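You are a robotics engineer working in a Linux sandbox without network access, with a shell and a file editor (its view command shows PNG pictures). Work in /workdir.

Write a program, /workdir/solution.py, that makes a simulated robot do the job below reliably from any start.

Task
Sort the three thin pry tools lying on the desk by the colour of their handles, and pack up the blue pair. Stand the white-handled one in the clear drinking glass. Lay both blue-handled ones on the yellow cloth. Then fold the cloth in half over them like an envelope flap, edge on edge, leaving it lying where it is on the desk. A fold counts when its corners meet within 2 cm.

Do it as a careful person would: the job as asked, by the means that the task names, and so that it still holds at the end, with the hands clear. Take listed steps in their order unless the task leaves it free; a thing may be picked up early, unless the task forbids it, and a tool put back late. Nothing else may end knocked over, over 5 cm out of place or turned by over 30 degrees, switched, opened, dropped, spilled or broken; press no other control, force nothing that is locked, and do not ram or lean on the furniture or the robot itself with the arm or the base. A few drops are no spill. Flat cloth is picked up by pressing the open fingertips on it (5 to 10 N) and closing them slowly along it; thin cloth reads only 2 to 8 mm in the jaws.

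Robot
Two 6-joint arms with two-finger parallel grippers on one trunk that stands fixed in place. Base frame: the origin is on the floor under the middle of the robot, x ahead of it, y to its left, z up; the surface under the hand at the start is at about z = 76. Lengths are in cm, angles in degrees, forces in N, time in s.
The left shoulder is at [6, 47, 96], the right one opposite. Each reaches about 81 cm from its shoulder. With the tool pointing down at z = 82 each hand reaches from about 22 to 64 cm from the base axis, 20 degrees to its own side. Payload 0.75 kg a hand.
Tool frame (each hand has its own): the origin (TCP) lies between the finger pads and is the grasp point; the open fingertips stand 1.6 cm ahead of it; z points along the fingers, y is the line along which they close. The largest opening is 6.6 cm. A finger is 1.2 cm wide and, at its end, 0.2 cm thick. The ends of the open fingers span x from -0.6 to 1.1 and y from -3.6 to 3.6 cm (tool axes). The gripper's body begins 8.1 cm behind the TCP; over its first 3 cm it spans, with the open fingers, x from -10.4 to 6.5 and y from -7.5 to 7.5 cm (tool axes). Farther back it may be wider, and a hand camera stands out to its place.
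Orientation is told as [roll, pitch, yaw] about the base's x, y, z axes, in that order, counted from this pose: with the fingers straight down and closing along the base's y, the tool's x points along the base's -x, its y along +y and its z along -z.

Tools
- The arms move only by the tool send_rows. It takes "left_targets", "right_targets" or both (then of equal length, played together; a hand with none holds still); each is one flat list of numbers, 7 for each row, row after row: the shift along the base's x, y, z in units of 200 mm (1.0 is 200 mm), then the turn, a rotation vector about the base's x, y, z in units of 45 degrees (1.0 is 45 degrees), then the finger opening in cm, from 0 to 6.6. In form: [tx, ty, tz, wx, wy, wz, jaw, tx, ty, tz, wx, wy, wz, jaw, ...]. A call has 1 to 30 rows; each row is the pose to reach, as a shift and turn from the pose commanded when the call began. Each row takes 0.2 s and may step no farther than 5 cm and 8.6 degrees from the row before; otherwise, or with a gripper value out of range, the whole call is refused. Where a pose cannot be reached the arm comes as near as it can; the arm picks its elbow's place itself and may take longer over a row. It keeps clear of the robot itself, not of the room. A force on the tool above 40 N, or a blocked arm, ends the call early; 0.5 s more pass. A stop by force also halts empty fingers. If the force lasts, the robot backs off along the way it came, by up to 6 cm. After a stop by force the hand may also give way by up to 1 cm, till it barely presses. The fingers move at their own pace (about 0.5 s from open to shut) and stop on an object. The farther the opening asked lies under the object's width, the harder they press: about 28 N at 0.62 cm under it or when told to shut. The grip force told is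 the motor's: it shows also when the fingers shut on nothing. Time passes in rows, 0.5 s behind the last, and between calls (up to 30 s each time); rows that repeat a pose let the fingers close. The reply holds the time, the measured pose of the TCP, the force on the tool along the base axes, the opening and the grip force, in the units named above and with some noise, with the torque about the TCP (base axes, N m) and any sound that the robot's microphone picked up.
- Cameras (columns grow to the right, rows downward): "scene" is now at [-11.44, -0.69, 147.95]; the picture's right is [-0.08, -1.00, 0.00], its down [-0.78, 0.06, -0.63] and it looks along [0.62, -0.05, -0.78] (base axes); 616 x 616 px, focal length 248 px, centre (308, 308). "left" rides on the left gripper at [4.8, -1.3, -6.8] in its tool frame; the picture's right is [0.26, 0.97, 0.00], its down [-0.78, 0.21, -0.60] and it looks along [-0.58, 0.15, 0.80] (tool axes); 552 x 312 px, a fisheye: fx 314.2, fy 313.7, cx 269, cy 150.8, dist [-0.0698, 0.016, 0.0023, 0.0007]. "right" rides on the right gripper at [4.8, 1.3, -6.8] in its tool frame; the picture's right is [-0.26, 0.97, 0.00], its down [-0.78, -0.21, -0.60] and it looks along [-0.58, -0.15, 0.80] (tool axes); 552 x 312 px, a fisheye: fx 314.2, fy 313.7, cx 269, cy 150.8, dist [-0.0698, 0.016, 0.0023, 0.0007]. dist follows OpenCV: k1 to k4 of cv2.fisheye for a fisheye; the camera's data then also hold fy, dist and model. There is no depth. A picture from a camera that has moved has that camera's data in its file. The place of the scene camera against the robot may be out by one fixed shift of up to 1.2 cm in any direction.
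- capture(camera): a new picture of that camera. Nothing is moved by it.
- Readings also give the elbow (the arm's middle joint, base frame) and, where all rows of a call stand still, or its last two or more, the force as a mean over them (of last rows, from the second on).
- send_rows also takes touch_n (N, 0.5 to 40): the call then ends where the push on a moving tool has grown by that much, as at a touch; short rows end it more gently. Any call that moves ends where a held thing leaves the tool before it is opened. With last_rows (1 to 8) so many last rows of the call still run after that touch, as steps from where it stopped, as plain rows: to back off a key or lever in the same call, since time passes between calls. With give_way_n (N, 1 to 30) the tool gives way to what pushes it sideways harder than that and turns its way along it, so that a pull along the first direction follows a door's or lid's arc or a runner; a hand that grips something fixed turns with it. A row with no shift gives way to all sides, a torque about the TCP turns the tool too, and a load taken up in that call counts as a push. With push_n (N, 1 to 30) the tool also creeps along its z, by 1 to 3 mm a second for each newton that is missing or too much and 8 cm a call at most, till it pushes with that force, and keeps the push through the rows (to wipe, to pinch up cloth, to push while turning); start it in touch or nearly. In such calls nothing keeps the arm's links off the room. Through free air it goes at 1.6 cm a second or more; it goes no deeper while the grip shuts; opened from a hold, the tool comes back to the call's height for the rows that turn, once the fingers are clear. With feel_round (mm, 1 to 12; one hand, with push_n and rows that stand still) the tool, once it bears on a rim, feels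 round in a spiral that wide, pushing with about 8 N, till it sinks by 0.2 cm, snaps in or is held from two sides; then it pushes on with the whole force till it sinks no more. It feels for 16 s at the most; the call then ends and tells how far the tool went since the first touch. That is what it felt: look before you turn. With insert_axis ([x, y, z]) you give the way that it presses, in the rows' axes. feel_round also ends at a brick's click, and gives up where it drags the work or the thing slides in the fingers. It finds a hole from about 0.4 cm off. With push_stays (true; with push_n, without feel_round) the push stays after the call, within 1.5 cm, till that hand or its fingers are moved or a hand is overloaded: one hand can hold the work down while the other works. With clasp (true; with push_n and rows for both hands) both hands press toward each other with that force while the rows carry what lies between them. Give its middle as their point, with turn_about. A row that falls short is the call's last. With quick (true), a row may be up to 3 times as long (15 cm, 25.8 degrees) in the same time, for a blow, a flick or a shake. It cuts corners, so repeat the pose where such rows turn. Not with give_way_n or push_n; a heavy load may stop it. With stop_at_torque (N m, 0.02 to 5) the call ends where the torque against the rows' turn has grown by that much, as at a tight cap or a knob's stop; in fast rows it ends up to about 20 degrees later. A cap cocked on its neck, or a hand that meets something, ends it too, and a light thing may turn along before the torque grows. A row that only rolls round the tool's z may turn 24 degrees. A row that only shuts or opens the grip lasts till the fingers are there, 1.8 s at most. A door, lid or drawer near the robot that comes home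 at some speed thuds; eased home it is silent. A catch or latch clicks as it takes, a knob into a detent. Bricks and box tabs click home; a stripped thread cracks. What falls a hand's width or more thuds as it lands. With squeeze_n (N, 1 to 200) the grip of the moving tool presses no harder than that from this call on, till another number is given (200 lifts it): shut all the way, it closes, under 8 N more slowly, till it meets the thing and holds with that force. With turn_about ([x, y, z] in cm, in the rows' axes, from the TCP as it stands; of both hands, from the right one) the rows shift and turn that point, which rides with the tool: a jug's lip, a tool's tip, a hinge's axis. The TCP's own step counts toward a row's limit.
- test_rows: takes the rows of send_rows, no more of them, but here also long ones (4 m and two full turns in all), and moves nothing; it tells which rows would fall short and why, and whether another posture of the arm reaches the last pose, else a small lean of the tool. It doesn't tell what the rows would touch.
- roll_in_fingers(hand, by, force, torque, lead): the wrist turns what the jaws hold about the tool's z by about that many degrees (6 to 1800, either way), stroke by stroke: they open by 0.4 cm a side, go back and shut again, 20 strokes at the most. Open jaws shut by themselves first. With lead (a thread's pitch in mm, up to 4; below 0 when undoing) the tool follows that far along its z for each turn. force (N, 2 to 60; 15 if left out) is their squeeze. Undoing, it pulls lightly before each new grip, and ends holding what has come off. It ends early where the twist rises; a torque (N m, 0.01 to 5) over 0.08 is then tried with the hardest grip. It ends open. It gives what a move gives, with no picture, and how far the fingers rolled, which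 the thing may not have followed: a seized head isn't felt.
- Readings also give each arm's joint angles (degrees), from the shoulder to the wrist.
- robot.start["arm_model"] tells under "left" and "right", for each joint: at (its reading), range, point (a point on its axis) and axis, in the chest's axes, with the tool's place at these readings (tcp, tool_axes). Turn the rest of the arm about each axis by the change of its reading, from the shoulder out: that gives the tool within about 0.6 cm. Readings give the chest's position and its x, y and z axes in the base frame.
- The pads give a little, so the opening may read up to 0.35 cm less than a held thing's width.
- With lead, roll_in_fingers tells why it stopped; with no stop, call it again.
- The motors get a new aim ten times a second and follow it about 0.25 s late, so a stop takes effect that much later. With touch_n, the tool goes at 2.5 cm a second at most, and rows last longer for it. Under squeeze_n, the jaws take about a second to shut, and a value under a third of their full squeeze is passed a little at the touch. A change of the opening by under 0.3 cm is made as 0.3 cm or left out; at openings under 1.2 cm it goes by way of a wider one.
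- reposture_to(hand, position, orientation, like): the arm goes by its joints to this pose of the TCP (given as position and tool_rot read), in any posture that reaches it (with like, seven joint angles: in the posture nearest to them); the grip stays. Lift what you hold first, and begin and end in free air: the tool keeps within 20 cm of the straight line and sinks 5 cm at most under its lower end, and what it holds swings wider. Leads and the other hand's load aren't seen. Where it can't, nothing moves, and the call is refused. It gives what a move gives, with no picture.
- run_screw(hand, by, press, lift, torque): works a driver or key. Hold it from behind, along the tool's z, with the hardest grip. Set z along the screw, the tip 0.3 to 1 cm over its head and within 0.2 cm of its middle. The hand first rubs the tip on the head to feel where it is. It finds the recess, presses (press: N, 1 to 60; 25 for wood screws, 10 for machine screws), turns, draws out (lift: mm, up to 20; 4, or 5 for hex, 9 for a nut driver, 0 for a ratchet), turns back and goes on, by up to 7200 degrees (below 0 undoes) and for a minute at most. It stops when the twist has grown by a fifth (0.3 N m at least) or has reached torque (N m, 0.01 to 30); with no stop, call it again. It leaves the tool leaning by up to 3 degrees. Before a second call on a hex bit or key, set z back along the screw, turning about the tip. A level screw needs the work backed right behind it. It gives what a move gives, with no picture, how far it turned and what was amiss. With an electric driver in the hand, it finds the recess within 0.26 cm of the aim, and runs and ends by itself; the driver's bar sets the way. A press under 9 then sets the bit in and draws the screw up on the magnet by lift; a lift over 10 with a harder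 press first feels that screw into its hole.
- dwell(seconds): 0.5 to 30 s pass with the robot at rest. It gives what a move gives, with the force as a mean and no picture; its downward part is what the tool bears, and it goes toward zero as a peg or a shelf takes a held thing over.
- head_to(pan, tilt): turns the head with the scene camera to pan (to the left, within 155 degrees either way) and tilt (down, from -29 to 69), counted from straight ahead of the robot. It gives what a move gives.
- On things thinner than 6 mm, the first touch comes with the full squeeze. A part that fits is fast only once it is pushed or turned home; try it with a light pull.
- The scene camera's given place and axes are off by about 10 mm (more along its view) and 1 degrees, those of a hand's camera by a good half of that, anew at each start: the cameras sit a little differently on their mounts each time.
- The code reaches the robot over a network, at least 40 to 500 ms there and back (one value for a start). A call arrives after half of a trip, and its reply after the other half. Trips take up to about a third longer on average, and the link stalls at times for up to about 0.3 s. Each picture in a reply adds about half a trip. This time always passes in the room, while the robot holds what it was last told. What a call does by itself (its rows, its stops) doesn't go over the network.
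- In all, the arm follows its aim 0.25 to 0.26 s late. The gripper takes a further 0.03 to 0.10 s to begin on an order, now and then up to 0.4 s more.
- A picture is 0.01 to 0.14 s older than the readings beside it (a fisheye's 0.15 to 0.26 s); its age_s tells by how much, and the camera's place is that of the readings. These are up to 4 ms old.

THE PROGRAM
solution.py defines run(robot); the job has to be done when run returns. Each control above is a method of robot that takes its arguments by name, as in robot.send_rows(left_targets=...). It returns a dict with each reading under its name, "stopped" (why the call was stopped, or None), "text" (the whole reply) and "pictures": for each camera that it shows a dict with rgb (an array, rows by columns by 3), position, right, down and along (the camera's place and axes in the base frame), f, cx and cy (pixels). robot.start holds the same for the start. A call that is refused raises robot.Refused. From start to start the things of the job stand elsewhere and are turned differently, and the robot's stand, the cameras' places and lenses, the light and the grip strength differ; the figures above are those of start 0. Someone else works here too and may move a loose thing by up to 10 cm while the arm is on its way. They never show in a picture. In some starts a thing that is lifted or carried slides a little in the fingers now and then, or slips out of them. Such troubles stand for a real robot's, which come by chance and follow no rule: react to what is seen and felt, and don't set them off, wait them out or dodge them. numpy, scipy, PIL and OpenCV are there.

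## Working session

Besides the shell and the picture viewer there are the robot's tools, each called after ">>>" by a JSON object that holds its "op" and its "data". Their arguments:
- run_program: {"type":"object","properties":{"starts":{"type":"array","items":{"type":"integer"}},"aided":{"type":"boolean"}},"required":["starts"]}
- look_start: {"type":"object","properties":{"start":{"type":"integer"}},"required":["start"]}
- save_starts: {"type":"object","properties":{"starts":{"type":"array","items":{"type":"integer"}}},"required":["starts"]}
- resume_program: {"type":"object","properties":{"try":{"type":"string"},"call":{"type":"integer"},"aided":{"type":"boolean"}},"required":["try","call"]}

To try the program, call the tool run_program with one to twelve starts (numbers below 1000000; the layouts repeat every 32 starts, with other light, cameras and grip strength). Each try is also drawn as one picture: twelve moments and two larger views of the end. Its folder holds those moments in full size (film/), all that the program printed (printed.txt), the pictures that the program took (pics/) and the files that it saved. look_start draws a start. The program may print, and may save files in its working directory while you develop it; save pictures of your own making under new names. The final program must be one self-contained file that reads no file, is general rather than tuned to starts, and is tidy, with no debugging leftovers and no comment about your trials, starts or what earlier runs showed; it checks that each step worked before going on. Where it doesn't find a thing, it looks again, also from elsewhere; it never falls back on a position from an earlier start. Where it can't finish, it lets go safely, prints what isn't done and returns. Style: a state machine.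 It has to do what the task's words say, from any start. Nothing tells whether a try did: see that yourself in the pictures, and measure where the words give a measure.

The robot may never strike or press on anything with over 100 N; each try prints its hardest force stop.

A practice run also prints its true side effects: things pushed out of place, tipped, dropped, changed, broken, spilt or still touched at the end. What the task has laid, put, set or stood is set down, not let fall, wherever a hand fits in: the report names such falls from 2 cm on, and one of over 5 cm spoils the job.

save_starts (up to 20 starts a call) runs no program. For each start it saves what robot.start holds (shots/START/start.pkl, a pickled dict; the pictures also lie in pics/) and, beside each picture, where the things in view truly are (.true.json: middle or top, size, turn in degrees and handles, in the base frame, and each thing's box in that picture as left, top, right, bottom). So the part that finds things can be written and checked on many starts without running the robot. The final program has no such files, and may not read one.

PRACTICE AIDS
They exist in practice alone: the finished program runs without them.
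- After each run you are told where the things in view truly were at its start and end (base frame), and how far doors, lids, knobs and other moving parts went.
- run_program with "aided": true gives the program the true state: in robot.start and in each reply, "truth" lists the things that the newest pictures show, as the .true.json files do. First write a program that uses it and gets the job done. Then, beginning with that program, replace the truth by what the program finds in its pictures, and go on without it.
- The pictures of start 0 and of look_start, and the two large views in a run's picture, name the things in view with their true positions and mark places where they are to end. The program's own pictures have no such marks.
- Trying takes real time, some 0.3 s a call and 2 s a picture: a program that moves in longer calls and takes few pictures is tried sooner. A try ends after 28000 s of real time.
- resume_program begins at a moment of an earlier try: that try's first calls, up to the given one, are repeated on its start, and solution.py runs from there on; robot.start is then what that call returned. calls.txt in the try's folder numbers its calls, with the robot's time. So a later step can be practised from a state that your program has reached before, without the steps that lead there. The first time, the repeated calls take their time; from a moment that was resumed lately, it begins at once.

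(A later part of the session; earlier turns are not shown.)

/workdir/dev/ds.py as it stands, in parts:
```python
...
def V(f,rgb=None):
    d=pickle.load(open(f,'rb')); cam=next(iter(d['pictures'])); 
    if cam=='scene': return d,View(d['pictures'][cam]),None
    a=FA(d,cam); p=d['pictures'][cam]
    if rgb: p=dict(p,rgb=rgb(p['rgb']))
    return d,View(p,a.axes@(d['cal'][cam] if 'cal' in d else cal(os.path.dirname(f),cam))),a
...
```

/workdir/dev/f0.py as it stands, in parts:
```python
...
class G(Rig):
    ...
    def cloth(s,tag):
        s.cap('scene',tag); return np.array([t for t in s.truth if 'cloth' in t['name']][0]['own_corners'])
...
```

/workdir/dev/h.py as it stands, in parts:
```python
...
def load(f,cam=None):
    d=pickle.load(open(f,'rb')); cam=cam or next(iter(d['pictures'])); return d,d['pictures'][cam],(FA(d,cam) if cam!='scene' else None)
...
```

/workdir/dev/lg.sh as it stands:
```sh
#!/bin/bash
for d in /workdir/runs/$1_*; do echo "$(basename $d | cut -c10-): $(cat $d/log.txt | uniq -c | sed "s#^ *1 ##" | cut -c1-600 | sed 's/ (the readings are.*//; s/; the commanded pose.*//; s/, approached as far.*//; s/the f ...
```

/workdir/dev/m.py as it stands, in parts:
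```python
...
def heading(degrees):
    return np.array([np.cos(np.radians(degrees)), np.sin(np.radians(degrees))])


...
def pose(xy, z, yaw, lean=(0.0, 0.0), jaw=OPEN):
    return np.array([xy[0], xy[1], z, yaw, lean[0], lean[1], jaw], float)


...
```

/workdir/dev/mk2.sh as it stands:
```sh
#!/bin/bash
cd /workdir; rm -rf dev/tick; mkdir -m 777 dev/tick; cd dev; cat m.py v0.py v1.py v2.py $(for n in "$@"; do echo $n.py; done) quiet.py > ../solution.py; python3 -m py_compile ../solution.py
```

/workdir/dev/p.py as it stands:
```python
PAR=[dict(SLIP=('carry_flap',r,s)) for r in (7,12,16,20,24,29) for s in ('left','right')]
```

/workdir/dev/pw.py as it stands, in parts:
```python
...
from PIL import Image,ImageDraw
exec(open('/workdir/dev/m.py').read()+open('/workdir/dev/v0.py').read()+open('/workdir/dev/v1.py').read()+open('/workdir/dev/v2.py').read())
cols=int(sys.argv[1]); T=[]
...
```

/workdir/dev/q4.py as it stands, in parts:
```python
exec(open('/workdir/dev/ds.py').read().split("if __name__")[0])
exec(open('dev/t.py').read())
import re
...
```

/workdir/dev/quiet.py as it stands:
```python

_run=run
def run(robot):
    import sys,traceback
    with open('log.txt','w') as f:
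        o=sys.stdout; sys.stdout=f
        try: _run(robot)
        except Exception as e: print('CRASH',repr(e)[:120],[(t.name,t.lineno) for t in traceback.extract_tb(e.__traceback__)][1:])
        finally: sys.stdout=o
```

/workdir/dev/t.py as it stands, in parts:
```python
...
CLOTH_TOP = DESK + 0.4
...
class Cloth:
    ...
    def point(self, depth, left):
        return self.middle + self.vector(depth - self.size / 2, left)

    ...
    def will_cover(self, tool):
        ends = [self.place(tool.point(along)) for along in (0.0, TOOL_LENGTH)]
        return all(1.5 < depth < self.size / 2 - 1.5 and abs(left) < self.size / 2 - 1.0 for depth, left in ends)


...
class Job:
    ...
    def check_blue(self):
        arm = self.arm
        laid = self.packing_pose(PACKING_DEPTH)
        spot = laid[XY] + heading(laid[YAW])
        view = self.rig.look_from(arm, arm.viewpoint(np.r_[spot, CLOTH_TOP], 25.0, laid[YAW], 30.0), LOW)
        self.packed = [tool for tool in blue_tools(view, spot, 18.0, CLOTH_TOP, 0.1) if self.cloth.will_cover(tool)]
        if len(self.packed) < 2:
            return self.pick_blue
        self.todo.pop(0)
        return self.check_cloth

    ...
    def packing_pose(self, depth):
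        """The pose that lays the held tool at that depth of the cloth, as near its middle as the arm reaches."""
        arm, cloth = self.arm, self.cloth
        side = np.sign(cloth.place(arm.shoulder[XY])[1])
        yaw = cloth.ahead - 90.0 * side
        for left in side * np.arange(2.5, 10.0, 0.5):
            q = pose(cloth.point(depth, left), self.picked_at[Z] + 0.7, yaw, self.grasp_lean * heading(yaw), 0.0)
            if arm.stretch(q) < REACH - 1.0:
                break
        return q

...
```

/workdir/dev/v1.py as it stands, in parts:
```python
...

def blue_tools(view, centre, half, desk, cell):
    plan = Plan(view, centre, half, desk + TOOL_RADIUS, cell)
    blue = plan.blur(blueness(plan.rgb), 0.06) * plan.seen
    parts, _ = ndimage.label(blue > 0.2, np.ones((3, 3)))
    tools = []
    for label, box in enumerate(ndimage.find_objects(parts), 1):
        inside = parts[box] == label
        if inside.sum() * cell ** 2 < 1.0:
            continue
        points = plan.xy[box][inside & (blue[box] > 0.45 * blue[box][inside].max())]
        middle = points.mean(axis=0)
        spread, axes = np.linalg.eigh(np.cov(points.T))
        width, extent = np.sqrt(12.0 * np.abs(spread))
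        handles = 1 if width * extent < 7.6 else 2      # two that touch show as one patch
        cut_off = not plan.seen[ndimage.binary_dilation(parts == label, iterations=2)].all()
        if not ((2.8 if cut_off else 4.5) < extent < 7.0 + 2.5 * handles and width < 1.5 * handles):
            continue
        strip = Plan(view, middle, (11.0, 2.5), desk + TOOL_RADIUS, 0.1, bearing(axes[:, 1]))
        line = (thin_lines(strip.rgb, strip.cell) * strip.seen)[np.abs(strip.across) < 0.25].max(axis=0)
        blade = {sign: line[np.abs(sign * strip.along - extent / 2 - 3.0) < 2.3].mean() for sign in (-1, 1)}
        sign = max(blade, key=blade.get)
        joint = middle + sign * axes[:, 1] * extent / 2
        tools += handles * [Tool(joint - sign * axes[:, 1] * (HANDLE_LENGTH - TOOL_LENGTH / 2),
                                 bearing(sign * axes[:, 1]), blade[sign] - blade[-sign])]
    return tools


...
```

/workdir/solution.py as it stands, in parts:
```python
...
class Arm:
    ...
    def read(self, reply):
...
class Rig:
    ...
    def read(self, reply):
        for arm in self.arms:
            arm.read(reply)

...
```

```bash
cd /workdir; python3 - <<'E'
s=open('dev/v1.py').read()
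s=s.replace("def blue_tools(view, centre, half, desk, cell):","def blue_tools(view, centre, half, desk, cell, pair_width=3.0):")
s=s.replace("and width < 1.5 * handles):","and width < (1.5, pair_width)[handles - 1]):")
open('dev/v1.py','w').write(s)
s=open('dev/t.py').read()
s=s.replace('''        self.packed = [tool for tool in blue_tools(view, spot, 18.0, CLOTH_TOP, 0.1) if self.cloth.will_cover(tool)]
''','''        tools = blue_tools(view, spot, 18.0, CLOTH_TOP, 0.1, pair_width=7.0)    # they may lie crossed
        self.packed = [tool for tool in tools if self.cloth.will_cover(tool)]
''')
open('dev/t.py','w').write(s)
E
bash dev/final.sh; diff solution.py dev/solution_076.py; python3 - <<'E'
exec(open('/workdir/dev/ds.py').read().split("if __name__")[0])
d,v,a=V(glob.glob('runs/078_start1440/cap_26_*')[0])
for t in blue_tools(v,np.array([30.5,-4.]),18.0,76.4,0.1,7.0): print(t.middle,t.yaw,t.score)
E
```

```text
unused ['_', '__init__']
undefined ['trouble']
1312 lines
432c432
< def blue_tools(view, centre, half, desk, cell, pair_width=3.0):
---
> def blue_tools(view, centre, half, desk, cell):
447c447
<         if not ((2.8 if cut_off else 4.5) < extent < 7.0 + 2.5 * handles and width < (1.5, pair_width)[handles - 1]):
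---
>         if not ((2.8 if cut_off else 4.5) < extent < 7.0 + 2.5 * handles and width < 1.5 * handles):
671c671
< PACKING_DEPTH, PACKING_GAP = 8.0, 3.0                       # of the blue pair, from the cloth's near edge
---
> PACKING_DEPTHS = (9.5, 6.5)                                 # of the blue tools, from the cloth's near edge
870,874c870,872
<         depth = PACKING_DEPTH + PACKING_GAP / 2
<         if self.packed:
<             other = cloth.place(self.packed[0].middle)[0]
<             depth = other - PACKING_GAP if other > PACKING_DEPTH - 1.0 else other + PACKING_GAP
<         laid = self.packing_pose(depth)
---
>         taken = [cloth.place(tool.middle)[0] for tool in self.packed]
>         laid = self.packing_pose(max(PACKING_DEPTHS, key=lambda depth: min((abs(depth - other) for other in taken),
>                                                                            default=depth)))
893c891
<         laid = self.packing_pose(PACKING_DEPTH)
---
>         laid = self.packing_pose(np.mean(PACKING_DEPTHS))
896,897c894
<         tools = blue_tools(view, spot, 18.0, CLOTH_TOP, 0.1, pair_width=7.0)    # they may lie crossed
<         self.packed = [tool for tool in tools if self.cloth.will_cover(tool)]
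---
>         self.packed = [tool for tool in blue_tools(view, spot, 18.0, CLOTH_TOP, 0.1) if self.cloth.will_cover(tool)]
[30.68 -6.54] -103.68758077562029 0.7750381
[30.68 -6.54] -103.68758077562029 0.7750381
```

>>> {"op": "run_program", "data": {"starts": [1440,2016], "aided": false}}

```text
start 1440: the program ran to its end; ended at 425 s after 295 calls; force stops 0; side effects: none; picture: runs/079_start1440/film.png
truly, at the start (base frame, cm): pry tool middle [30.3, 24.0, 76.4], turned -90.0 degrees; beaker top [47.5, 18.4, 77.2], turned -120.0 degrees; pry tool middle [30.3, 19.0, 76.4], turned -90.0 degrees; microfibre cloth middle [40.3, -7.3, 76.3], its own corners [[23.8, 9.7, 76.3], [23.5, -22.7, 76.4], [55.8, -23.5, 76.5], [56.0, 8.7, 76.7]], 100% lying open; pry tool middle [30.3, 14.0, 76.4], turned -90.0 degrees; right desk area top [40.2, -7.2, 76.0], turned -90.0 degrees; rinsing glass middle [47.5, 18.4, 80.6], turned -120.0 degrees; coin button middle [67.9, 27.0, 87.5], slid to -0.0 (shut 0.0, open 0.3); joystick middle [66.9, 14.8, 89.3], turned to -0.0 degrees (shut 0.0, open -12.0); screen link lead middle [78.6, 31.4, 98.8]; circuit board middle [65.9, 39.8, 76.9], turned -38.0 degrees; nippers handle middle [60.3, 46.7, 76.7], turned to -0.0 degrees (shut 0.0, open 14.0); blue nippers middle [63.2, 45.8, 76.7], turned -129.0 degrees; start button middle [64.6, 7.4, 81.1], slid to -0.0 (shut 0.0, open 0.3); video plug middle [69.1, 42.5, 76.8], turned -38.0 degrees; board power plug middle [70.2, 40.9, 76.7], turned -38.0 degrees
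truly, at the end (base frame, cm): pry tool middle [47.4, 19.6, 82.6], turned 30.0 degrees; beaker top [47.5, 18.4, 77.2], turned -120.0 degrees; microfibre cloth middle [31.7, -6.4, 76.7], its own corners [[24.4, 10.6, 76.3], [23.0, -20.8, 76.4], [23.0, -21.8, 77.1], [24.7, 9.8, 77.2]], 52% lying open; right desk area top [40.2, -7.2, 76.0], turned -90.0 degrees; rinsing glass middle [47.5, 18.4, 80.6], turned -120.0 degrees; task lamp switch middle [54.6, -26.2, 78.8], slid to 0.0 (shut 0.0, open 0.7); joystick middle [66.9, 14.8, 89.3], turned to -0.0 degrees (shut 0.0, open -12.0); nippers handle middle [60.3, 46.7, 76.7], turned to -0.0 degrees (shut 0.0, open 14.0); monitor power button middle [73.3, -39.6, 100.6], slid to -0.0 (shut 0.0, open 0.2); blue nippers middle [63.2, 45.8, 76.7], turned -129.0 degrees; circuit board middle [65.9, 39.8, 76.9], turned -38.0 degrees
truly, parts that move: coin button slides from 0 (shut) to 3 (open) mm: -0 at the start, -0 to -0 on the way, -0 at the end; joystick turns from 0 (shut) to -12 (open) degrees: -0 at the start, -0 to -0 on the way, -0 at the end; nippers handle turns from 0 (shut) to 14 (open) degrees: -0 at the start, -0 to -0 on the way, -0 at the end; start button slides from 0 (shut) to 3 (open) mm: -0 at the start, -0 to -0 on the way, -0 at the end; select button slides from 0 (shut) to 3 (open) mm: -0 at the start, -0 to -0 on the way, -0 at the end; b button slides from 0 (shut) to 3 (open) mm: -0 at the start, -0 to -0 on the way, -0 at the end; a button slides from 0 (shut) to 3 (open) mm: -0 at the start, -0 to -0 on the way, -0 at the end; wall lamp button slides from 0 (shut) to 3 (open) mm: -0 at the start, -0 to -0 on the way, -0 at the end
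Done.

start 2016: the program ran to its end; ended at 424 s after 321 calls; force stops 0; side effects: none; picture: runs/079_start2016/film.png
truly, at the start (base frame, cm): pry tool middle [30.3, 24.0, 76.4], turned -90.0 degrees; pry tool middle [30.3, 19.0, 76.4], turned -90.0 degrees; microfibre cloth middle [40.3, -7.3, 76.3], its own corners [[23.8, 9.7, 76.3], [23.5, -22.7, 76.4], [55.8, -23.5, 76.5], [56.0, 8.7, 76.7]], 100% lying open; pry tool middle [30.3, 14.0, 76.4], turned -90.0 degrees; right desk area top [40.2, -7.2, 76.0], turned -90.0 degrees; rinsing glass middle [47.5, 18.4, 80.6], turned -120.0 degrees; coin button middle [67.9, 27.0, 87.5], slid to -0.0 (shut 0.0, open 0.3); joystick middle [66.9, 14.8, 89.3], turned to -0.0 degrees (shut 0.0, open -12.0); start button middle [64.6, 7.4, 81.1], slid to -0.0 (shut 0.0, open 0.3); select button middle [67.5, 2.4, 81.1], slid to -0.0 (shut 0.0, open 0.3); nippers handle middle [60.3, 46.7, 76.7], turned to -0.0 degrees (shut 0.0, open 14.0); screen link lead middle [78.6, 31.4, 98.8]; blue nippers middle [63.2, 45.8, 76.7], turned -129.0 degrees; circuit board middle [65.9, 39.8, 76.9], turned -38.0 degrees; b button middle [72.7, 3.9, 85.8], slid to -0.0 (shut 0.0, open 0.3); arcade control panel middle [72.1, 8.9, 85.3], turned to -0.0 degrees (shut 0.0, open 75.0)
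truly, at the end (base frame, cm): pry tool middle [48.5, 19.3, 82.6], turned 162.0 degrees; beaker top [47.5, 18.4, 77.2], turned -120.0 degrees; microfibre cloth middle [30.5, -5.6, 76.8], its own corners [[24.5, 11.6, 76.3], [21.3, -19.3, 76.2], [20.7, -20.3, 76.6], [24.7, 11.2, 77.4]], 52% lying open; right desk area top [40.2, -7.2, 76.0], turned -90.0 degrees; rinsing glass middle [47.5, 18.4, 80.6], turned -120.0 degrees; task lamp switch middle [54.6, -26.2, 78.8], slid to 0.0 (shut 0.0, open 0.7); joystick middle [66.9, 14.8, 89.3], turned to -0.0 degrees (shut 0.0, open -12.0); nippers handle middle [60.3, 46.7, 76.7], turned to -0.0 degrees (shut 0.0, open 14.0); blue nippers middle [63.2, 45.8, 76.7], turned -129.0 degrees; circuit board middle [65.9, 39.8, 76.9], turned -38.0 degrees
truly, parts that move: coin button slides from 0 (shut) to 3 (open) mm: -0 at the start, -0 to -0 on the way, -0 at the end; joystick turns from 0 (shut) to -12 (open) degrees: -0 at the start, -0 to -0 on the way, -0 at the end; start button slides from 0 (shut) to 3 (open) mm: -0 at the start, -0 to -0 on the way, -0 at the end; select button slides from 0 (shut) to 3 (open) mm: -0 at the start, -0 to -0 on the way, -0 at the end; nippers handle turns from 0 (shut) to 14 (open) degrees: -0 at the start, -0 to -0 on the way, -0 at the end; b button slides from 0 (shut) to 3 (open) mm: -0 at the start, -0 to -0 on the way, -0 at the end; arcade control panel turns from 0 (shut) to 75 (open) degrees: -0 at the start, -0 to -0 on the way, -0 at the end; a button slides from 0 (shut) to 3 (open) mm: -0 at the start, -0 to -0 on the way, -0 at the end
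pick_blue: the blue tool is not where it was
Done.
```

```bash
cd /workdir; cat dev/pv.py; ls runs/079_start2016/pics/*.png | sed 's/.*\///; s/.png//' | tr '\n' ' '
```

```text
"usage: pv.py RUNDIR COLS n1 n2 ... : montage; scene pictures as plan views round the cloth"
import sys,json,glob,numpy as np,cv2
from PIL import Image,ImageDraw
src=open('/workdir/dev/m.py').read()+open('/workdir/dev/v0.py').read(); exec(src)
d=sys.argv[1]; cols=int(sys.argv[2]); T=[]
one=int(d.rstrip('/').split('start')[-1])%32 in (11,18)
for n in sys.argv[3:]:
    f=glob.glob(f'{d}/pics/{int(n):03d}_*.png')[0]; im=Image.open(f).convert('RGB')
    if 'scene' in f:
        j=json.load(open(f[:-4]+'.json')); j['rgb']=np.array(im)
        p=Plan(View(j),(44.5,-61.9) if one else (38,-7.3),(21.9,27.5),76.4,0.1,-45. if one else 0.)
        im=Image.fromarray(np.clip(p.rgb,0,255).astype(np.uint8).transpose(1,0,2)[::-1,::-1]).resize((392,312))
    ImageDraw.Draw(im).text((3,3),f.split('/')[-1],fill=(255,0,0)); T.append(im)
rows=[T[i:i+cols] for i in range(0,len(T),cols)]
m=Image.new('RGB',(max(sum(t.width for t in r) for r in rows),312*len(rows)))
for i,r in enumerate(rows):
    x=0
    for t in r: m.paste(t,(x,312*i)); x+=t.width
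m.save('/workdir/dev/a.png')
000_left 000_right 000_scene 003_scene 005_scene 008_right 015_left 019_left 022_left 026_left 029_left 033_left 037_left 044_left 050_left 074_left 108_left 111_left 115_left 122_left 126_left 130_left 137_left 142_left 165_left 176_left 180_left 183_left 190_left 195_left 214_left 233_left 237_scene 240_left 246_left 261_left 285_right 292_right 302_right 324_left 326_right 334_left 336_right 345_left 347_right 359_scene 360_scene 
```

```bash
cd /workdir; python3 dev/pv.py runs/079_start2016 3 5 237 359 165 176 214 233 324 326 
```

```text
(no output)
```

View /workdir/dev/a.png

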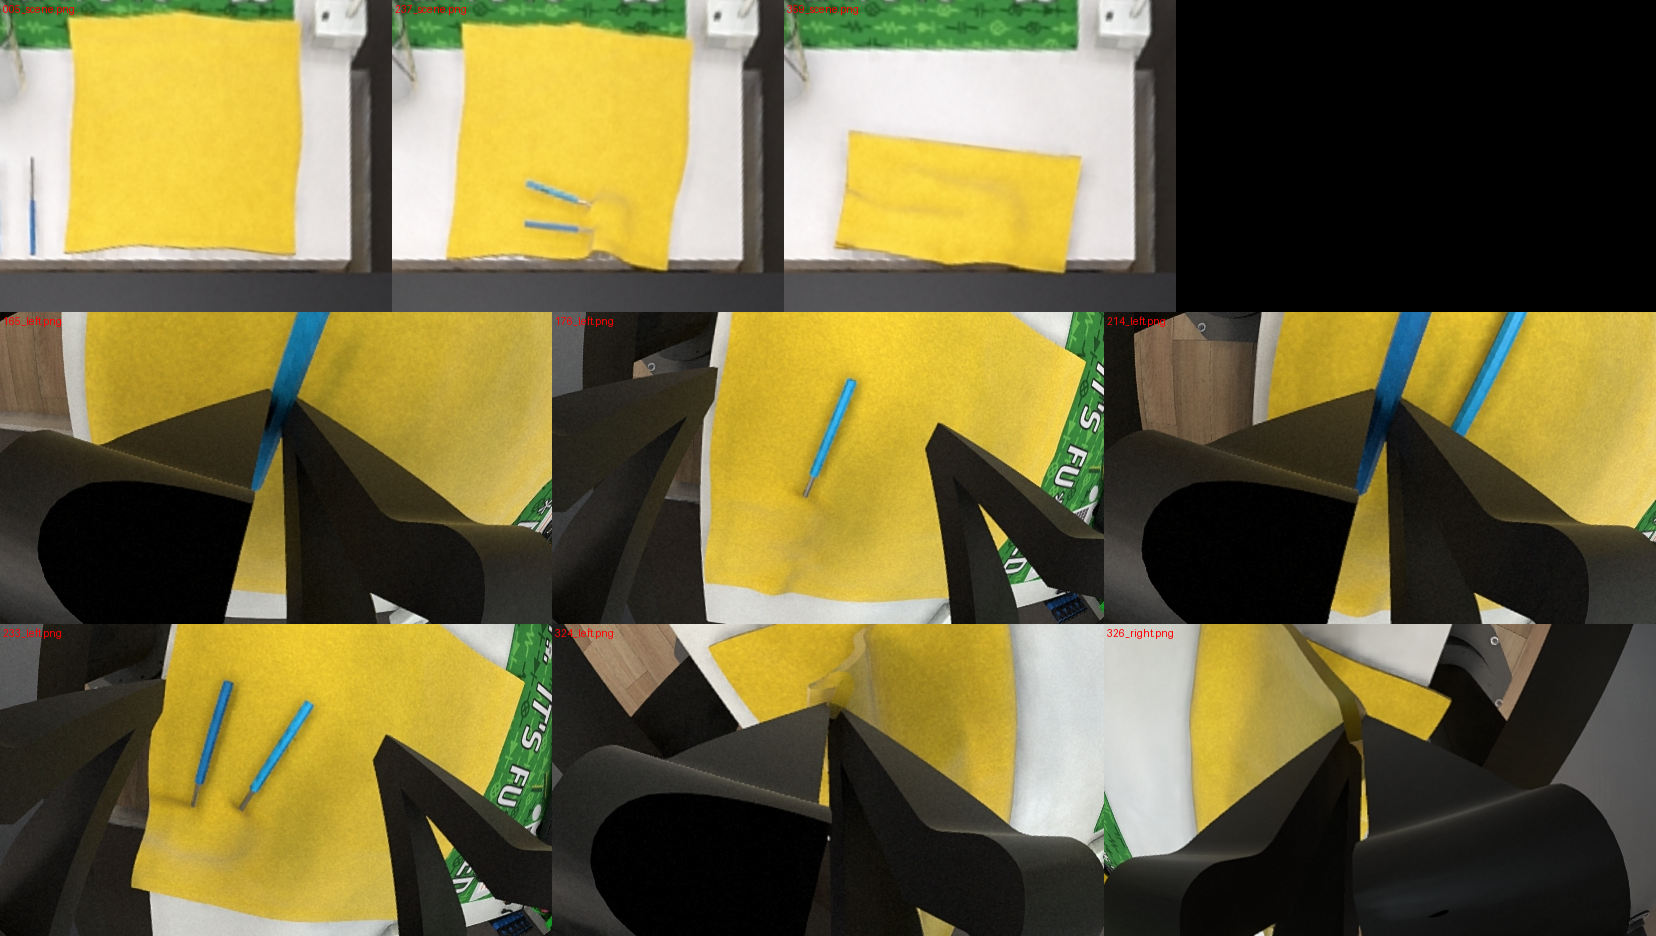

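```bash
cd /workdir; cat > dev/q8.py <<'E'
import pickle,glob,numpy as np,collections
R=collections.defaultdict(list)
for f in sorted(glob.glob('runs/0[3-7]*/cap_*_layblue_*.pkl')):
    if int(f[5:8])<36: continue
    d=pickle.load(open(f,'rb')); cam=next(iter(d['pictures'])); p=np.array(d[cam+'_position'])
    T=[t for t in d.get('truth') or [] if t['name']=='pry tool' and t['centre'][2]>78 and np.linalg.norm(np.array(t['centre'])-p)<7]
    if T: R[int(f.split('start')[1].split('/')[0])%32].append((T[0]['tilt'],T[0]['centre'][2]-p[2],d[cam+'_tool_rot'][0]))
for k in sorted(R): a=np.array(R[k]); print(k,len(a),'tilt',a[:,0].min(),np.median(a[:,0]),a[:,0].max(),'dz',np.round(np.median(a[:,1]),1),'roll',np.median(a[:,2]))
print(np.percentile([r[0] for v in R.values() for r in v],[0,5,25,50,75,95,100]))
E
python3 dev/q8.py
```

```text
0 4 tilt 82.0 82.5 83.0 dz -2.0 roll -0.9
1 6 tilt 86.0 87.0 87.0 dz -1.7 roll -0.9
2 6 tilt 88.0 88.0 88.0 dz -1.5 roll -0.9
3 6 tilt 89.0 90.0 90.0 dz -1.4 roll -0.95
4 8 tilt 85.0 85.0 85.0 dz -1.8 roll -0.95
5 6 tilt 89.0 90.0 90.0 dz -1.2 roll -0.8500000000000001
6 6 tilt 91.0 92.0 92.0 dz -1.2 roll -1.05
7 6 tilt 88.0 92.0 92.0 dz -1.1 roll -0.8
8 4 tilt 88.0 88.0 88.0 dz -1.6 roll -0.8500000000000001
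9 4 tilt 91.0 91.0 91.0 dz -1.4 roll -0.95
10 2 tilt 88.0 88.0 88.0 dz -1.6 roll -1.0
11 66 tilt 91.0 95.0 96.0 dz -1.2 roll 1.95
12 2 tilt 89.0 89.5 90.0 dz -1.4 roll -1.05
13 2 tilt 86.0 86.0 86.0 dz -1.9 roll -0.75
16 2 tilt 90.0 90.5 91.0 dz -1.1 roll -1.1
18 98 tilt 85.0 88.0 89.0 dz -1.3 roll 1.8
20 2 tilt 91.0 91.0 91.0 dz -1.2 roll -0.95
21 66 tilt 89.0 92.0 93.0 dz -1.1 roll -1.0
22 2 tilt 87.0 87.0 87.0 dz -1.6 roll -1.0
23 2 tilt 90.0 90.5 91.0 dz -1.3 roll -1.05
24 2 tilt 88.0 88.0 88.0 dz -1.5 roll -0.8
25 8 tilt 88.0 89.0 89.0 dz -1.2 roll -1.15
26 4 tilt 88.0 89.0 90.0 dz -1.3 roll -0.8500000000000001
27 6 tilt 89.0 90.0 90.0 dz -1.3 roll -0.7
28 2 tilt 92.0 92.5 93.0 dz -1.2 roll -0.95
29 4 tilt 90.0 92.0 92.0 dz -1.2 roll 0.05
30 2 tilt 87.0 87.5 88.0 dz -1.6 roll -0.8
[82. 86. 88. 90. 92. 95. 96.]
```

```bash
cd /workdir; python3 - <<'E'
s=open('dev/t.py').read()
old='''        yaw = cloth.ahead - 90.0 * side
        for left in side * np.arange(2.5, 10.0, 0.5):
            q = pose(cloth.point(depth, left), self.picked_at[Z] + 0.7, yaw, self.grasp_lean * heading(yaw), 0.0)
'''
new='''        yaw = cloth.ahead - 90.0 * side
        lean = (self.grasp_lean + 3.5) * heading(yaw)       # the blade comes down last, or it catches in the cloth
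        for left in side * np.arange(2.5, 10.0, 0.5):
            q = pose(cloth.point(depth, left), self.picked_at[Z] + 0.9, yaw, lean, 0.0)
'''
assert old in s
open('dev/t.py','w').write(s.replace(old,new))
E
echo "PAR=PARA=PAR1=[dict(STOP='check_cloth')]" > dev/p.py; bash dev/mk2.sh t d p
```

```text
(no output)
```

>>> {"op": "run_program", "data": {"starts": [1472,1504,1476,1483,1490,1500], "aided": true}}

```text
start 1472: the program ran to its end; ended at 93 s after 92 calls; force stops 0; side effects: none; picture: runs/080_start1472/film.png
truly, at the start (base frame, cm): pry tool middle [30.3, 24.0, 76.4], turned -90.0 degrees; beaker top [47.5, 18.4, 77.2], turned -120.0 degrees; pry tool middle [30.3, 19.0, 76.4], turned -90.0 degrees; microfibre cloth middle [40.3, -7.3, 76.3], its own corners [[23.8, 9.7, 76.3], [23.5, -22.7, 76.4], [55.8, -23.5, 76.5], [56.0, 8.8, 76.7]], 100% lying open; pry tool middle [30.3, 14.0, 76.4], turned -90.0 degrees; right desk area top [40.2, -7.2, 76.0], turned -90.0 degrees; rinsing glass middle [47.5, 18.4, 80.6], turned -120.0 degrees; coin button middle [67.9, 27.0, 87.5], slid to -0.0 (shut 0.0, open 0.3); nippers handle middle [60.3, 46.7, 76.7], turned to -0.0 degrees (shut 0.0, open 14.0); joystick middle [66.9, 14.8, 89.3], turned to -0.0 degrees (shut 0.0, open -12.0); blue nippers middle [63.2, 45.8, 76.7], turned -129.0 degrees; circuit board middle [65.9, 39.8, 76.9], turned -38.0 degrees; select button middle [67.5, 2.5, 81.1], slid to -0.0 (shut 0.0, open 0.3); video plug middle [69.1, 42.5, 76.8], turned -38.0 degrees; board power plug middle [70.2, 41.0, 76.7], turned -38.0 degrees; screen link lead middle [78.6, 31.4, 98.8]
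truly, at the end (base frame, cm): pry tool middle [30.3, 24.0, 76.4], turned -90.0 degrees; beaker top [47.5, 18.4, 77.2], turned -120.0 degrees; pry tool middle [30.3, 19.0, 76.4], turned -90.0 degrees; microfibre cloth middle [40.3, -7.3, 76.3], its own corners [[23.8, 9.7, 76.3], [23.5, -22.7, 76.4], [55.8, -23.5, 76.5], [56.0, 8.8, 76.7]], 100% lying open; pry tool middle [30.3, 14.0, 76.4], turned -90.0 degrees; right desk area top [40.2, -7.2, 76.0], turned -90.0 degrees; rinsing glass middle [47.5, 18.4, 80.6], turned -120.0 degrees; coin button middle [67.9, 27.0, 87.5], slid to -0.0 (shut 0.0, open 0.3); nippers handle middle [60.3, 46.7, 76.7], turned to -0.0 degrees (shut 0.0, open 14.0); blue nippers middle [63.2, 45.8, 76.7], turned -129.0 degrees; circuit board middle [65.9, 39.8, 76.9], turned -38.0 degrees
truly, parts that move: coin button slides from 0 (shut) to 3 (open) mm: -0 at the start, -0 to -0 on the way, -0 at the end; nippers handle turns from 0 (shut) to 14 (open) degrees: -0 at the start, -0 to -0 on the way, -0 at the end; joystick turns from 0 (shut) to -12 (open) degrees: -0 at the start, -0 to -0 on the way, -0 at the end; select button slides from 0 (shut) to 3 (open) mm: -0 at the start, -0 to -0 on the way, -0 at the end; b button slides from 0 (shut) to 3 (open) mm: -0 at the start, -0 to -0 on the way, -0 at the end; arcade control panel turns from 0 (shut) to 75 (open) degrees: -0 at the start, -0 to -0 on the way, -0 at the end; a button slides from 0 (shut) to 3 (open) mm: -0 at the start, -0 to -0 on the way, -0 at the end

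start 1504: the program ran to its end; ended at 239 s after 195 calls; force stops 0; side effects: none; picture: runs/080_start1504/film.png
truly, at the start (base frame, cm): pry tool middle [30.3, 24.0, 76.4], turned -90.0 degrees; beaker top [47.5, 18.4, 77.2], turned -120.0 degrees; pry tool middle [30.3, 19.0, 76.4], turned -90.0 degrees; microfibre cloth middle [40.3, -7.3, 76.3], its own corners [[23.8, 9.7, 76.3], [23.5, -22.7, 76.4], [55.8, -23.5, 76.5], [56.0, 8.7, 76.7]], 100% lying open; pry tool middle [30.3, 14.0, 76.4], turned -90.0 degrees; right desk area top [40.2, -7.2, 76.0], turned -90.0 degrees; rinsing glass middle [47.5, 18.4, 80.6], turned -120.0 degrees; joystick middle [66.9, 14.8, 89.3], turned to -0.0 degrees (shut 0.0, open -12.0); coin button middle [67.9, 27.0, 87.5], slid to -0.0 (shut 0.0, open 0.3); start button middle [64.6, 7.4, 81.1], slid to -0.0 (shut 0.0, open 0.3); select button middle [67.5, 2.4, 81.1], slid to -0.0 (shut 0.0, open 0.3); b button middle [72.7, 3.9, 85.8], slid to -0.0 (shut 0.0, open 0.3); arcade control panel middle [72.1, 8.9, 85.3], turned to -0.0 degrees (shut 0.0, open 75.0); a button middle [74.9, 0.8, 86.0], slid to -0.0 (shut 0.0, open 0.3); screen link lead middle [78.6, 31.4, 98.8]; r button middle [76.2, -2.8, 85.6], slid to -0.0 (shut 0.0, open 0.3)
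truly, at the end (base frame, cm): pry tool middle [48.2, 19.3, 82.6], turned 26.0 degrees; beaker top [47.5, 18.4, 77.2], turned -120.0 degrees; pry tool middle [31.4, -6.9, 76.8], turned 176.0 degrees; microfibre cloth middle [40.1, -7.2, 76.3], its own corners [[23.7, 9.9, 76.3], [23.2, -22.2, 76.4], [55.5, -23.6, 76.5], [56.0, 8.7, 76.8]], 100% lying open; pry tool middle [26.9, -7.4, 76.8], turned 176.0 degrees; right desk area top [40.2, -7.2, 76.0], turned -90.0 degrees; rinsing glass middle [47.5, 18.4, 80.6], turned -120.0 degrees; joystick middle [66.9, 14.8, 89.3], turned to -0.0 degrees (shut 0.0, open -12.0); nippers handle middle [60.3, 46.7, 76.7], turned to -0.0 degrees (shut 0.0, open 14.0); blue nippers middle [63.2, 45.8, 76.7], turned -129.0 degrees; circuit board middle [65.9, 39.8, 76.9], turned -38.0 degrees
truly, parts that move: joystick turns from 0 (shut) to -12 (open) degrees: -0 at the start, -0 to -0 on the way, -0 at the end; coin button slides from 0 (shut) to 3 (open) mm: -0 at the start, -0 to -0 on the way, -0 at the end; start button slides from 0 (shut) to 3 (open) mm: -0 at the start, -0 to -0 on the way, -0 at the end; select button slides from 0 (shut) to 3 (open) mm: -0 at the start, -0 to -0 on the way, -0 at the end; b button slides from 0 (shut) to 3 (open) mm: -0 at the start, -0 to -0 on the way, -0 at the end; arcade control panel turns from 0 (shut) to 75 (open) degrees: -0 at the start, -0 to -0 on the way, -0 at the end; a button slides from 0 (shut) to 3 (open) mm: -0 at the start, -0 to -0 on the way, -0 at the end; r button slides from 0 (shut) to 3 (open) mm: -0 at the start, -0 to -0 on the way, -0 at the end

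start 1476: the program ran to its end; ended at 197 s after 180 calls; force stops 0; side effects: none; picture: runs/080_start1476/film.png
truly, at the start (base frame, cm): pry tool middle [30.3, 24.0, 76.4], turned -90.0 degrees; beaker top [47.6, 23.1, 77.2], turned -37.0 degrees; pry tool middle [30.3, 19.0, 76.4], turned -90.0 degrees; microfibre cloth middle [40.3, -7.3, 76.3], its own corners [[23.8, 9.7, 76.3], [23.5, -22.7, 76.4], [55.8, -23.5, 76.5], [56.0, 8.8, 76.7]], 100% lying open; pry tool middle [30.3, 14.0, 76.4], turned -90.0 degrees; right desk area top [40.2, -7.2, 76.0], turned -90.0 degrees; task lamp switch middle [54.6, -26.2, 78.8], slid to 0.0 (shut 0.0, open 0.7); rinsing glass middle [47.6, 23.1, 80.6], turned -37.0 degrees; select button middle [67.5, 2.5, 81.1], slid to -0.0 (shut 0.0, open 0.3); joystick middle [66.9, 14.8, 89.3], turned to -0.0 degrees (shut 0.0, open -12.0); b button middle [72.7, 3.9, 85.8], slid to -0.0 (shut 0.0, open 0.3); coin button middle [67.9, 27.0, 87.5], slid to -0.0 (shut 0.0, open 0.3); a button middle [74.9, 0.8, 86.0], slid to -0.0 (shut 0.0, open 0.3); arcade control panel middle [72.1, 8.9, 85.3], turned to -0.0 degrees (shut 0.0, open 75.0); r button middle [76.2, -2.8, 85.6], slid to -0.0 (shut 0.0, open 0.3); usb extension cable middle [73.3, -17.7, 76.9], turned 149.0 degrees
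truly, at the end (base frame, cm): pry tool middle [47.3, 24.3, 82.6], turned -71.0 degrees; beaker top [47.6, 23.1, 77.2], turned -37.0 degrees; pry tool middle [33.0, -5.6, 76.8], turned 179.0 degrees; microfibre cloth middle [40.3, -7.3, 76.3], its own corners [[23.8, 9.7, 76.3], [23.5, -22.7, 76.4], [55.8, -23.5, 76.5], [56.0, 8.8, 76.7]], 100% lying open; pry tool middle [29.4, -7.1, 76.8], turned 180.0 degrees; right desk area top [40.2, -7.2, 76.0], turned -90.0 degrees; rinsing glass middle [47.6, 23.1, 80.6], turned -37.0 degrees; joystick middle [66.9, 14.8, 89.3], turned to -0.0 degrees (shut 0.0, open -12.0); nippers handle middle [60.3, 46.7, 76.7], turned to -0.0 degrees (shut 0.0, open 14.0); monitor power button middle [73.3, -39.6, 100.6], slid to -0.0 (shut 0.0, open 0.2); blue nippers middle [63.2, 45.8, 76.7], turned -129.0 degrees; circuit board middle [65.9, 39.8, 76.9], turned -38.0 degrees
truly, parts that move: task lamp switch slides from 0 (shut) to 7 (open) mm: 0 at the start, 0 to 0 on the way, 0 at the end; select button slides from 0 (shut) to 3 (open) mm: -0 at the start, -0 to -0 on the way, -0 at the end; joystick turns from 0 (shut) to -12 (open) degrees: -0 at the start, -0 to -0 on the way, -0 at the end; b button slides from 0 (shut) to 3 (open) mm: -0 at the start, -0 to -0 on the way, -0 at the end; coin button slides from 0 (shut) to 3 (open) mm: -0 at the start, -0 to -0 on the way, -0 at the end; a button slides from 0 (shut) to 3 (open) mm: -0 at the start, -0 to -0 on the way, -0 at the end; arcade control panel turns from 0 (shut) to 75 (open) degrees: -0 at the start, -0 to -0 on the way, -0 at the end; r button slides from 0 (shut) to 3 (open) mm: -0 at the start, -0 to -0 on the way, -0 at the end

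start 1483: the program ran to its end; ended at 262 s after 237 calls; force stops 0; side effects: none; picture: runs/080_start1483/film.png
truly, at the start (base frame, cm): pry tool middle [59.6, -32.7, 76.4], turned -135.0 degrees; beaker top [64.8, -51.4, 77.2], turned 140.0 degrees; pry tool middle [56.0, -36.2, 76.4], turned -135.0 degrees; microfibre cloth middle [44.5, -61.9, 76.3], its own corners [[44.8, -38.3, 76.3], [21.8, -61.0, 76.4], [44.1, -84.4, 76.5], [67.0, -61.7, 76.7]], 100% lying open; pry tool middle [52.5, -39.8, 76.4], turned -135.0 degrees; right desk area top [44.5, -61.8, 76.0], turned -135.0 degrees; rinsing glass middle [64.8, -51.4, 80.6], turned 140.0 degrees
truly, at the end (base frame, cm): pry tool middle [65.0, -50.1, 82.6], turned 118.0 degrees; beaker top [64.8, -51.4, 77.2], turned 140.0 degrees; pry tool middle [39.4, -59.8, 76.8], turned -59.0 degrees; microfibre cloth middle [44.5, -61.9, 76.3], its own corners [[44.8, -38.3, 76.3], [21.8, -61.0, 76.4], [44.1, -84.4, 76.5], [67.0, -61.7, 76.7]], 100% lying open; pry tool middle [37.9, -58.0, 76.8], turned -56.0 degrees; right desk area top [44.5, -61.8, 76.0], turned -135.0 degrees
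truly, parts that move: task lamp switch slides from 0 (shut) to 7 (open) mm: 0 at the start, 0 to 0 on the way, 0 at the end; start button slides from 0 (shut) to 3 (open) mm: -0 at the start, -0 to -0 on the way, -0 at the end; select button slides from 0 (shut) to 3 (open) mm: -0 at the start, -0 to -0 on the way, -0 at the end; b button slides from 0 (shut) to 3 (open) mm: -0 at the start, -0 to -0 on the way, -0 at the end; joystick turns from 0 (shut) to -12 (open) degrees: -0 at the start, -0 to -0 on the way, -0 at the end; arcade control panel turns from 0 (shut) to 75 (open) degrees: -0 at the start, -0 to -0 on the way, -0 at the end; y button slides from 0 (shut) to 3 (open) mm: -0 at the start, -0 to -0 on the way, -0 at the end; x button slides from 0 (shut) to 3 (open) mm: -0 at the start, -0 to -0 on the way, -0 at the end

start 1490: the program ran to its end; ended at 307 s after 208 calls; force stops 0; side effects: none; picture: runs/080_start1490/film.png
truly, at the start (base frame, cm): pry tool middle [59.6, -32.7, 76.4], turned -135.0 degrees; beaker top [64.9, -49.8, 77.2], turned 30.0 degrees; pry tool middle [56.0, -36.2, 76.4], turned -135.0 degrees; microfibre cloth middle [44.5, -61.9, 76.3], its own corners [[44.8, -38.2, 76.3], [21.8, -61.0, 76.4], [44.1, -84.4, 76.5], [67.0, -61.7, 76.7]], 100% lying open; pry tool middle [52.5, -39.8, 76.4], turned -135.0 degrees; right desk area top [44.6, -61.8, 76.0], turned -135.0 degrees; rinsing glass middle [64.9, -49.8, 80.6], turned 30.0 degrees
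truly, at the end (base frame, cm): pry tool middle [65.4, -48.6, 82.6], turned 38.0 degrees; beaker top [64.9, -49.8, 77.2], turned 30.0 degrees; pry tool middle [39.7, -57.3, 76.8], turned -44.0 degrees; microfibre cloth middle [44.5, -61.9, 76.3], its own corners [[44.8, -38.2, 76.3], [21.8, -61.0, 76.4], [44.1, -84.4, 76.5], [67.0, -61.7, 76.7]], 100% lying open; pry tool middle [37.8, -55.2, 76.8], turned -42.0 degrees; right desk area top [44.6, -61.8, 76.0], turned -135.0 degrees
truly, parts that move: task lamp switch slides from 0 (shut) to 7 (open) mm: 0 at the start, 0 to 0 on the way, 0 at the end; start button slides from 0 (shut) to 3 (open) mm: -0 at the start, -0 to -0 on the way, -0 at the end; joystick turns from 0 (shut) to -12 (open) degrees: -0 at the start, -0 to -0 on the way, -0 at the end; arcade control panel turns from 0 (shut) to 75 (open) degrees: -0 at the start, -0 to -0 on the way, -0 at the end; select button slides from 0 (shut) to 3 (open) mm: -0 at the start, -0 to -0 on the way, -0 at the end; b button slides from 0 (shut) to 3 (open) mm: -0 at the start, -0 to -0 on the way, -0 at the end; a button slides from 0 (shut) to 3 (open) mm: -0 at the start, -0 to -0 on the way, -0 at the end; r button slides from 0 (shut) to 3 (open) mm: -0 at the start, -0 to -0 on the way, -0 at the end

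start 1500: the program ran to its end; ended at 225 s after 200 calls; force stops 0; side effects: none; picture: runs/080_start1500/film.png
truly, at the start (base frame, cm): pry tool middle [30.3, 24.0, 76.4], turned -90.0 degrees; pry tool middle [30.3, 19.0, 76.4], turned -90.0 degrees; microfibre cloth middle [40.3, -7.3, 76.3], its own corners [[23.8, 9.7, 76.3], [23.5, -22.7, 76.4], [55.8, -23.5, 76.5], [56.0, 8.8, 76.7]], 100% lying open; pry tool middle [30.3, 14.0, 76.4], turned -90.0 degrees; right desk area top [40.2, -7.2, 76.0], turned -90.0 degrees; rinsing glass middle [48.1, 23.3, 80.6], turned 142.0 degrees; task lamp switch middle [54.6, -26.2, 78.8], slid to 0.0 (shut 0.0, open 0.7); start button middle [64.6, 7.4, 81.1], slid to -0.0 (shut 0.0, open 0.3); joystick middle [66.9, 14.8, 89.3], turned to -0.0 degrees (shut 0.0, open -12.0); select button middle [67.5, 2.5, 81.1], slid to -0.0 (shut 0.0, open 0.3); coin button middle [67.9, 27.0, 87.5], slid to -0.0 (shut 0.0, open 0.3); b button middle [72.7, 3.9, 85.8], slid to -0.0 (shut 0.0, open 0.3); arcade control panel middle [72.1, 8.9, 85.3], turned to -0.0 degrees (shut 0.0, open 75.0); a button middle [74.9, 0.8, 86.0], slid to -0.0 (shut 0.0, open 0.3); r button middle [76.2, -2.8, 85.6], slid to -0.0 (shut 0.0, open 0.3); y button middle [75.7, 5.8, 87.4], slid to -0.0 (shut 0.0, open 0.3)
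truly, at the end (base frame, cm): pry tool middle [47.8, 24.8, 82.7], turned 173.0 degrees; beaker top [48.1, 23.3, 77.2], turned 142.0 degrees; pry tool middle [33.2, -5.5, 76.8], turned 177.0 degrees; microfibre cloth middle [40.3, -7.3, 76.3], its own corners [[23.8, 9.7, 76.3], [23.5, -22.7, 76.4], [55.8, -23.5, 76.5], [56.0, 8.8, 76.7]], 100% lying open; pry tool middle [31.0, -5.6, 76.8], turned 177.0 degrees; right desk area top [40.2, -7.2, 76.0], turned -90.0 degrees; rinsing glass middle [48.1, 23.3, 80.6], turned 142.0 degrees; joystick middle [66.9, 14.8, 89.3], turned to -0.0 degrees (shut 0.0, open -12.0); monitor power button middle [73.3, -39.6, 100.6], slid to -0.0 (shut 0.0, open 0.2); blue nippers middle [63.2, 45.8, 76.7], turned -129.0 degrees; wall lamp button middle [63.0, -61.1, 98.2], slid to -0.0 (shut 0.0, open 0.3); circuit board middle [65.9, 39.8, 76.9], turned -38.0 degrees
truly, parts that move: task lamp switch slides from 0 (shut) to 7 (open) mm: 0 at the start, 0 to 0 on the way, 0 at the end; start button slides from 0 (shut) to 3 (open) mm: -0 at the start, -0 to -0 on the way, -0 at the end; joystick turns from 0 (shut) to -12 (open) degrees: -0 at the start, -0 to -0 on the way, -0 at the end; select button slides from 0 (shut) to 3 (open) mm: -0 at the start, -0 to -0 on the way, -0 at the end; coin button slides from 0 (shut) to 3 (open) mm: -0 at the start, -0 to -0 on the way, -0 at the end; b button slides from 0 (shut) to 3 (open) mm: -0 at the start, -0 to -0 on the way, -0 at the end; arcade control panel turns from 0 (shut) to 75 (open) degrees: -0 at the start, -0 to -0 on the way, -0 at the end; a button slides from 0 (shut) to 3 (open) mm: -0 at the start, -0 to -0 on the way, -0 at the end
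```

```bash
cd /workdir; bash dev/lg.sh 080 | cut -c1-900; ls runs/080_start1472 | grep cap | tr '\n' ' '
```

```text
1472: 0 STOP=check_cloth 6 look_round: the cloth is not to be seen Not done: stand the white tool in the glass; lay both blue tools on the cloth; fold the cloth fmax 0 
1483: 0 STOP=check_cloth al 2.1 4.0 pick_white: the white tool is not where it was lean36 pick_white: the white tool is not where it was lean24 foot 80.4 [0. -0.1 -0.1] [-1.5 0.7 4.7] Not done: fold the cloth fmax 7.7 
1490: 1 STOP=check_cloth al 0.9 0.7 foot 77.5 [-0.1 -0. 0.1] [-6.2 0.6 4.8] Not done: fold the cloth fmax 7.0 
1504: 1 STOP=check_cloth al 2.0 2.8 pick_white: the white tool is not where it was foot 78.3 [0. 0. 0.1] [-12. 15.9 4.2] Not done: fold the cloth fmax 7.5 
1476: 2 STOP=check_cloth al 0.7 2.4 foot 79.3 [-0. 0.1 0.] [-12.6 12.8 4.7] Not done: fold the cloth fmax 7.2 
1500: 3 STOP=check_cloth al 1.8 2.6 foot 77.1 [-0. 0. 0.1] [-15.3 13.8 5.2] Not done: fold the cloth fmax 7.2 
cap_00_seecloth_scene.pkl cap_01_seecloth_scene.pkl cap_02_seecloth_scene.pkl cap_03_seecloth_scene.pkl cap_04_seecloth_scene.pkl cap_05_seecloth_scene.pkl cap_06_seecloth_scene.pkl cap_07_seecloth_scene.pkl cap_08_seecloth_scene.pkl cap_09_seecloth_scene.pkl cap_10_seecloth_scene.pkl cap_11_seecloth_scene.pkl cap_12_seecloth_scene.pkl cap_13_seecloth_scene.pkl cap_14_seecloth_scene.pkl cap_15_seecloth_scene.pkl cap_16_seecloth_scene.pkl cap_17_seecloth_scene.pkl cap_18_seecloth_scene.pkl cap_19_seecloth_scene.pkl cap_20_seecloth_scene.pkl cap_21_seecloth_scene.pkl cap_22_seecloth_scene.pkl cap_23_seecloth_scene.pkl cap_24_seecloth_scene.pkl cap_25_seecloth_scene.pkl cap_26_seecloth_scene.pkl cap_27_seecloth_scene.pkl cap_28_seecloth_scene.pkl cap_29_seecloth_scene.pkl cap_30_seecloth_scene.pkl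 cap_31_seecloth_scene.pkl cap_32_seecloth_scene.pkl cap_33_seecloth_scene.pkl cap_34_seecloth_scene.pkl cap_35_seecloth_scene.pkl cap_36_seecloth_scene.pkl cap_37_seecloth_scene.pkl cap_38_seecloth_scene.pkl cap_39_seecloth_scene.pkl cap_40_seecloth_scene.pkl cap_41_seecloth_scene.pkl 
```

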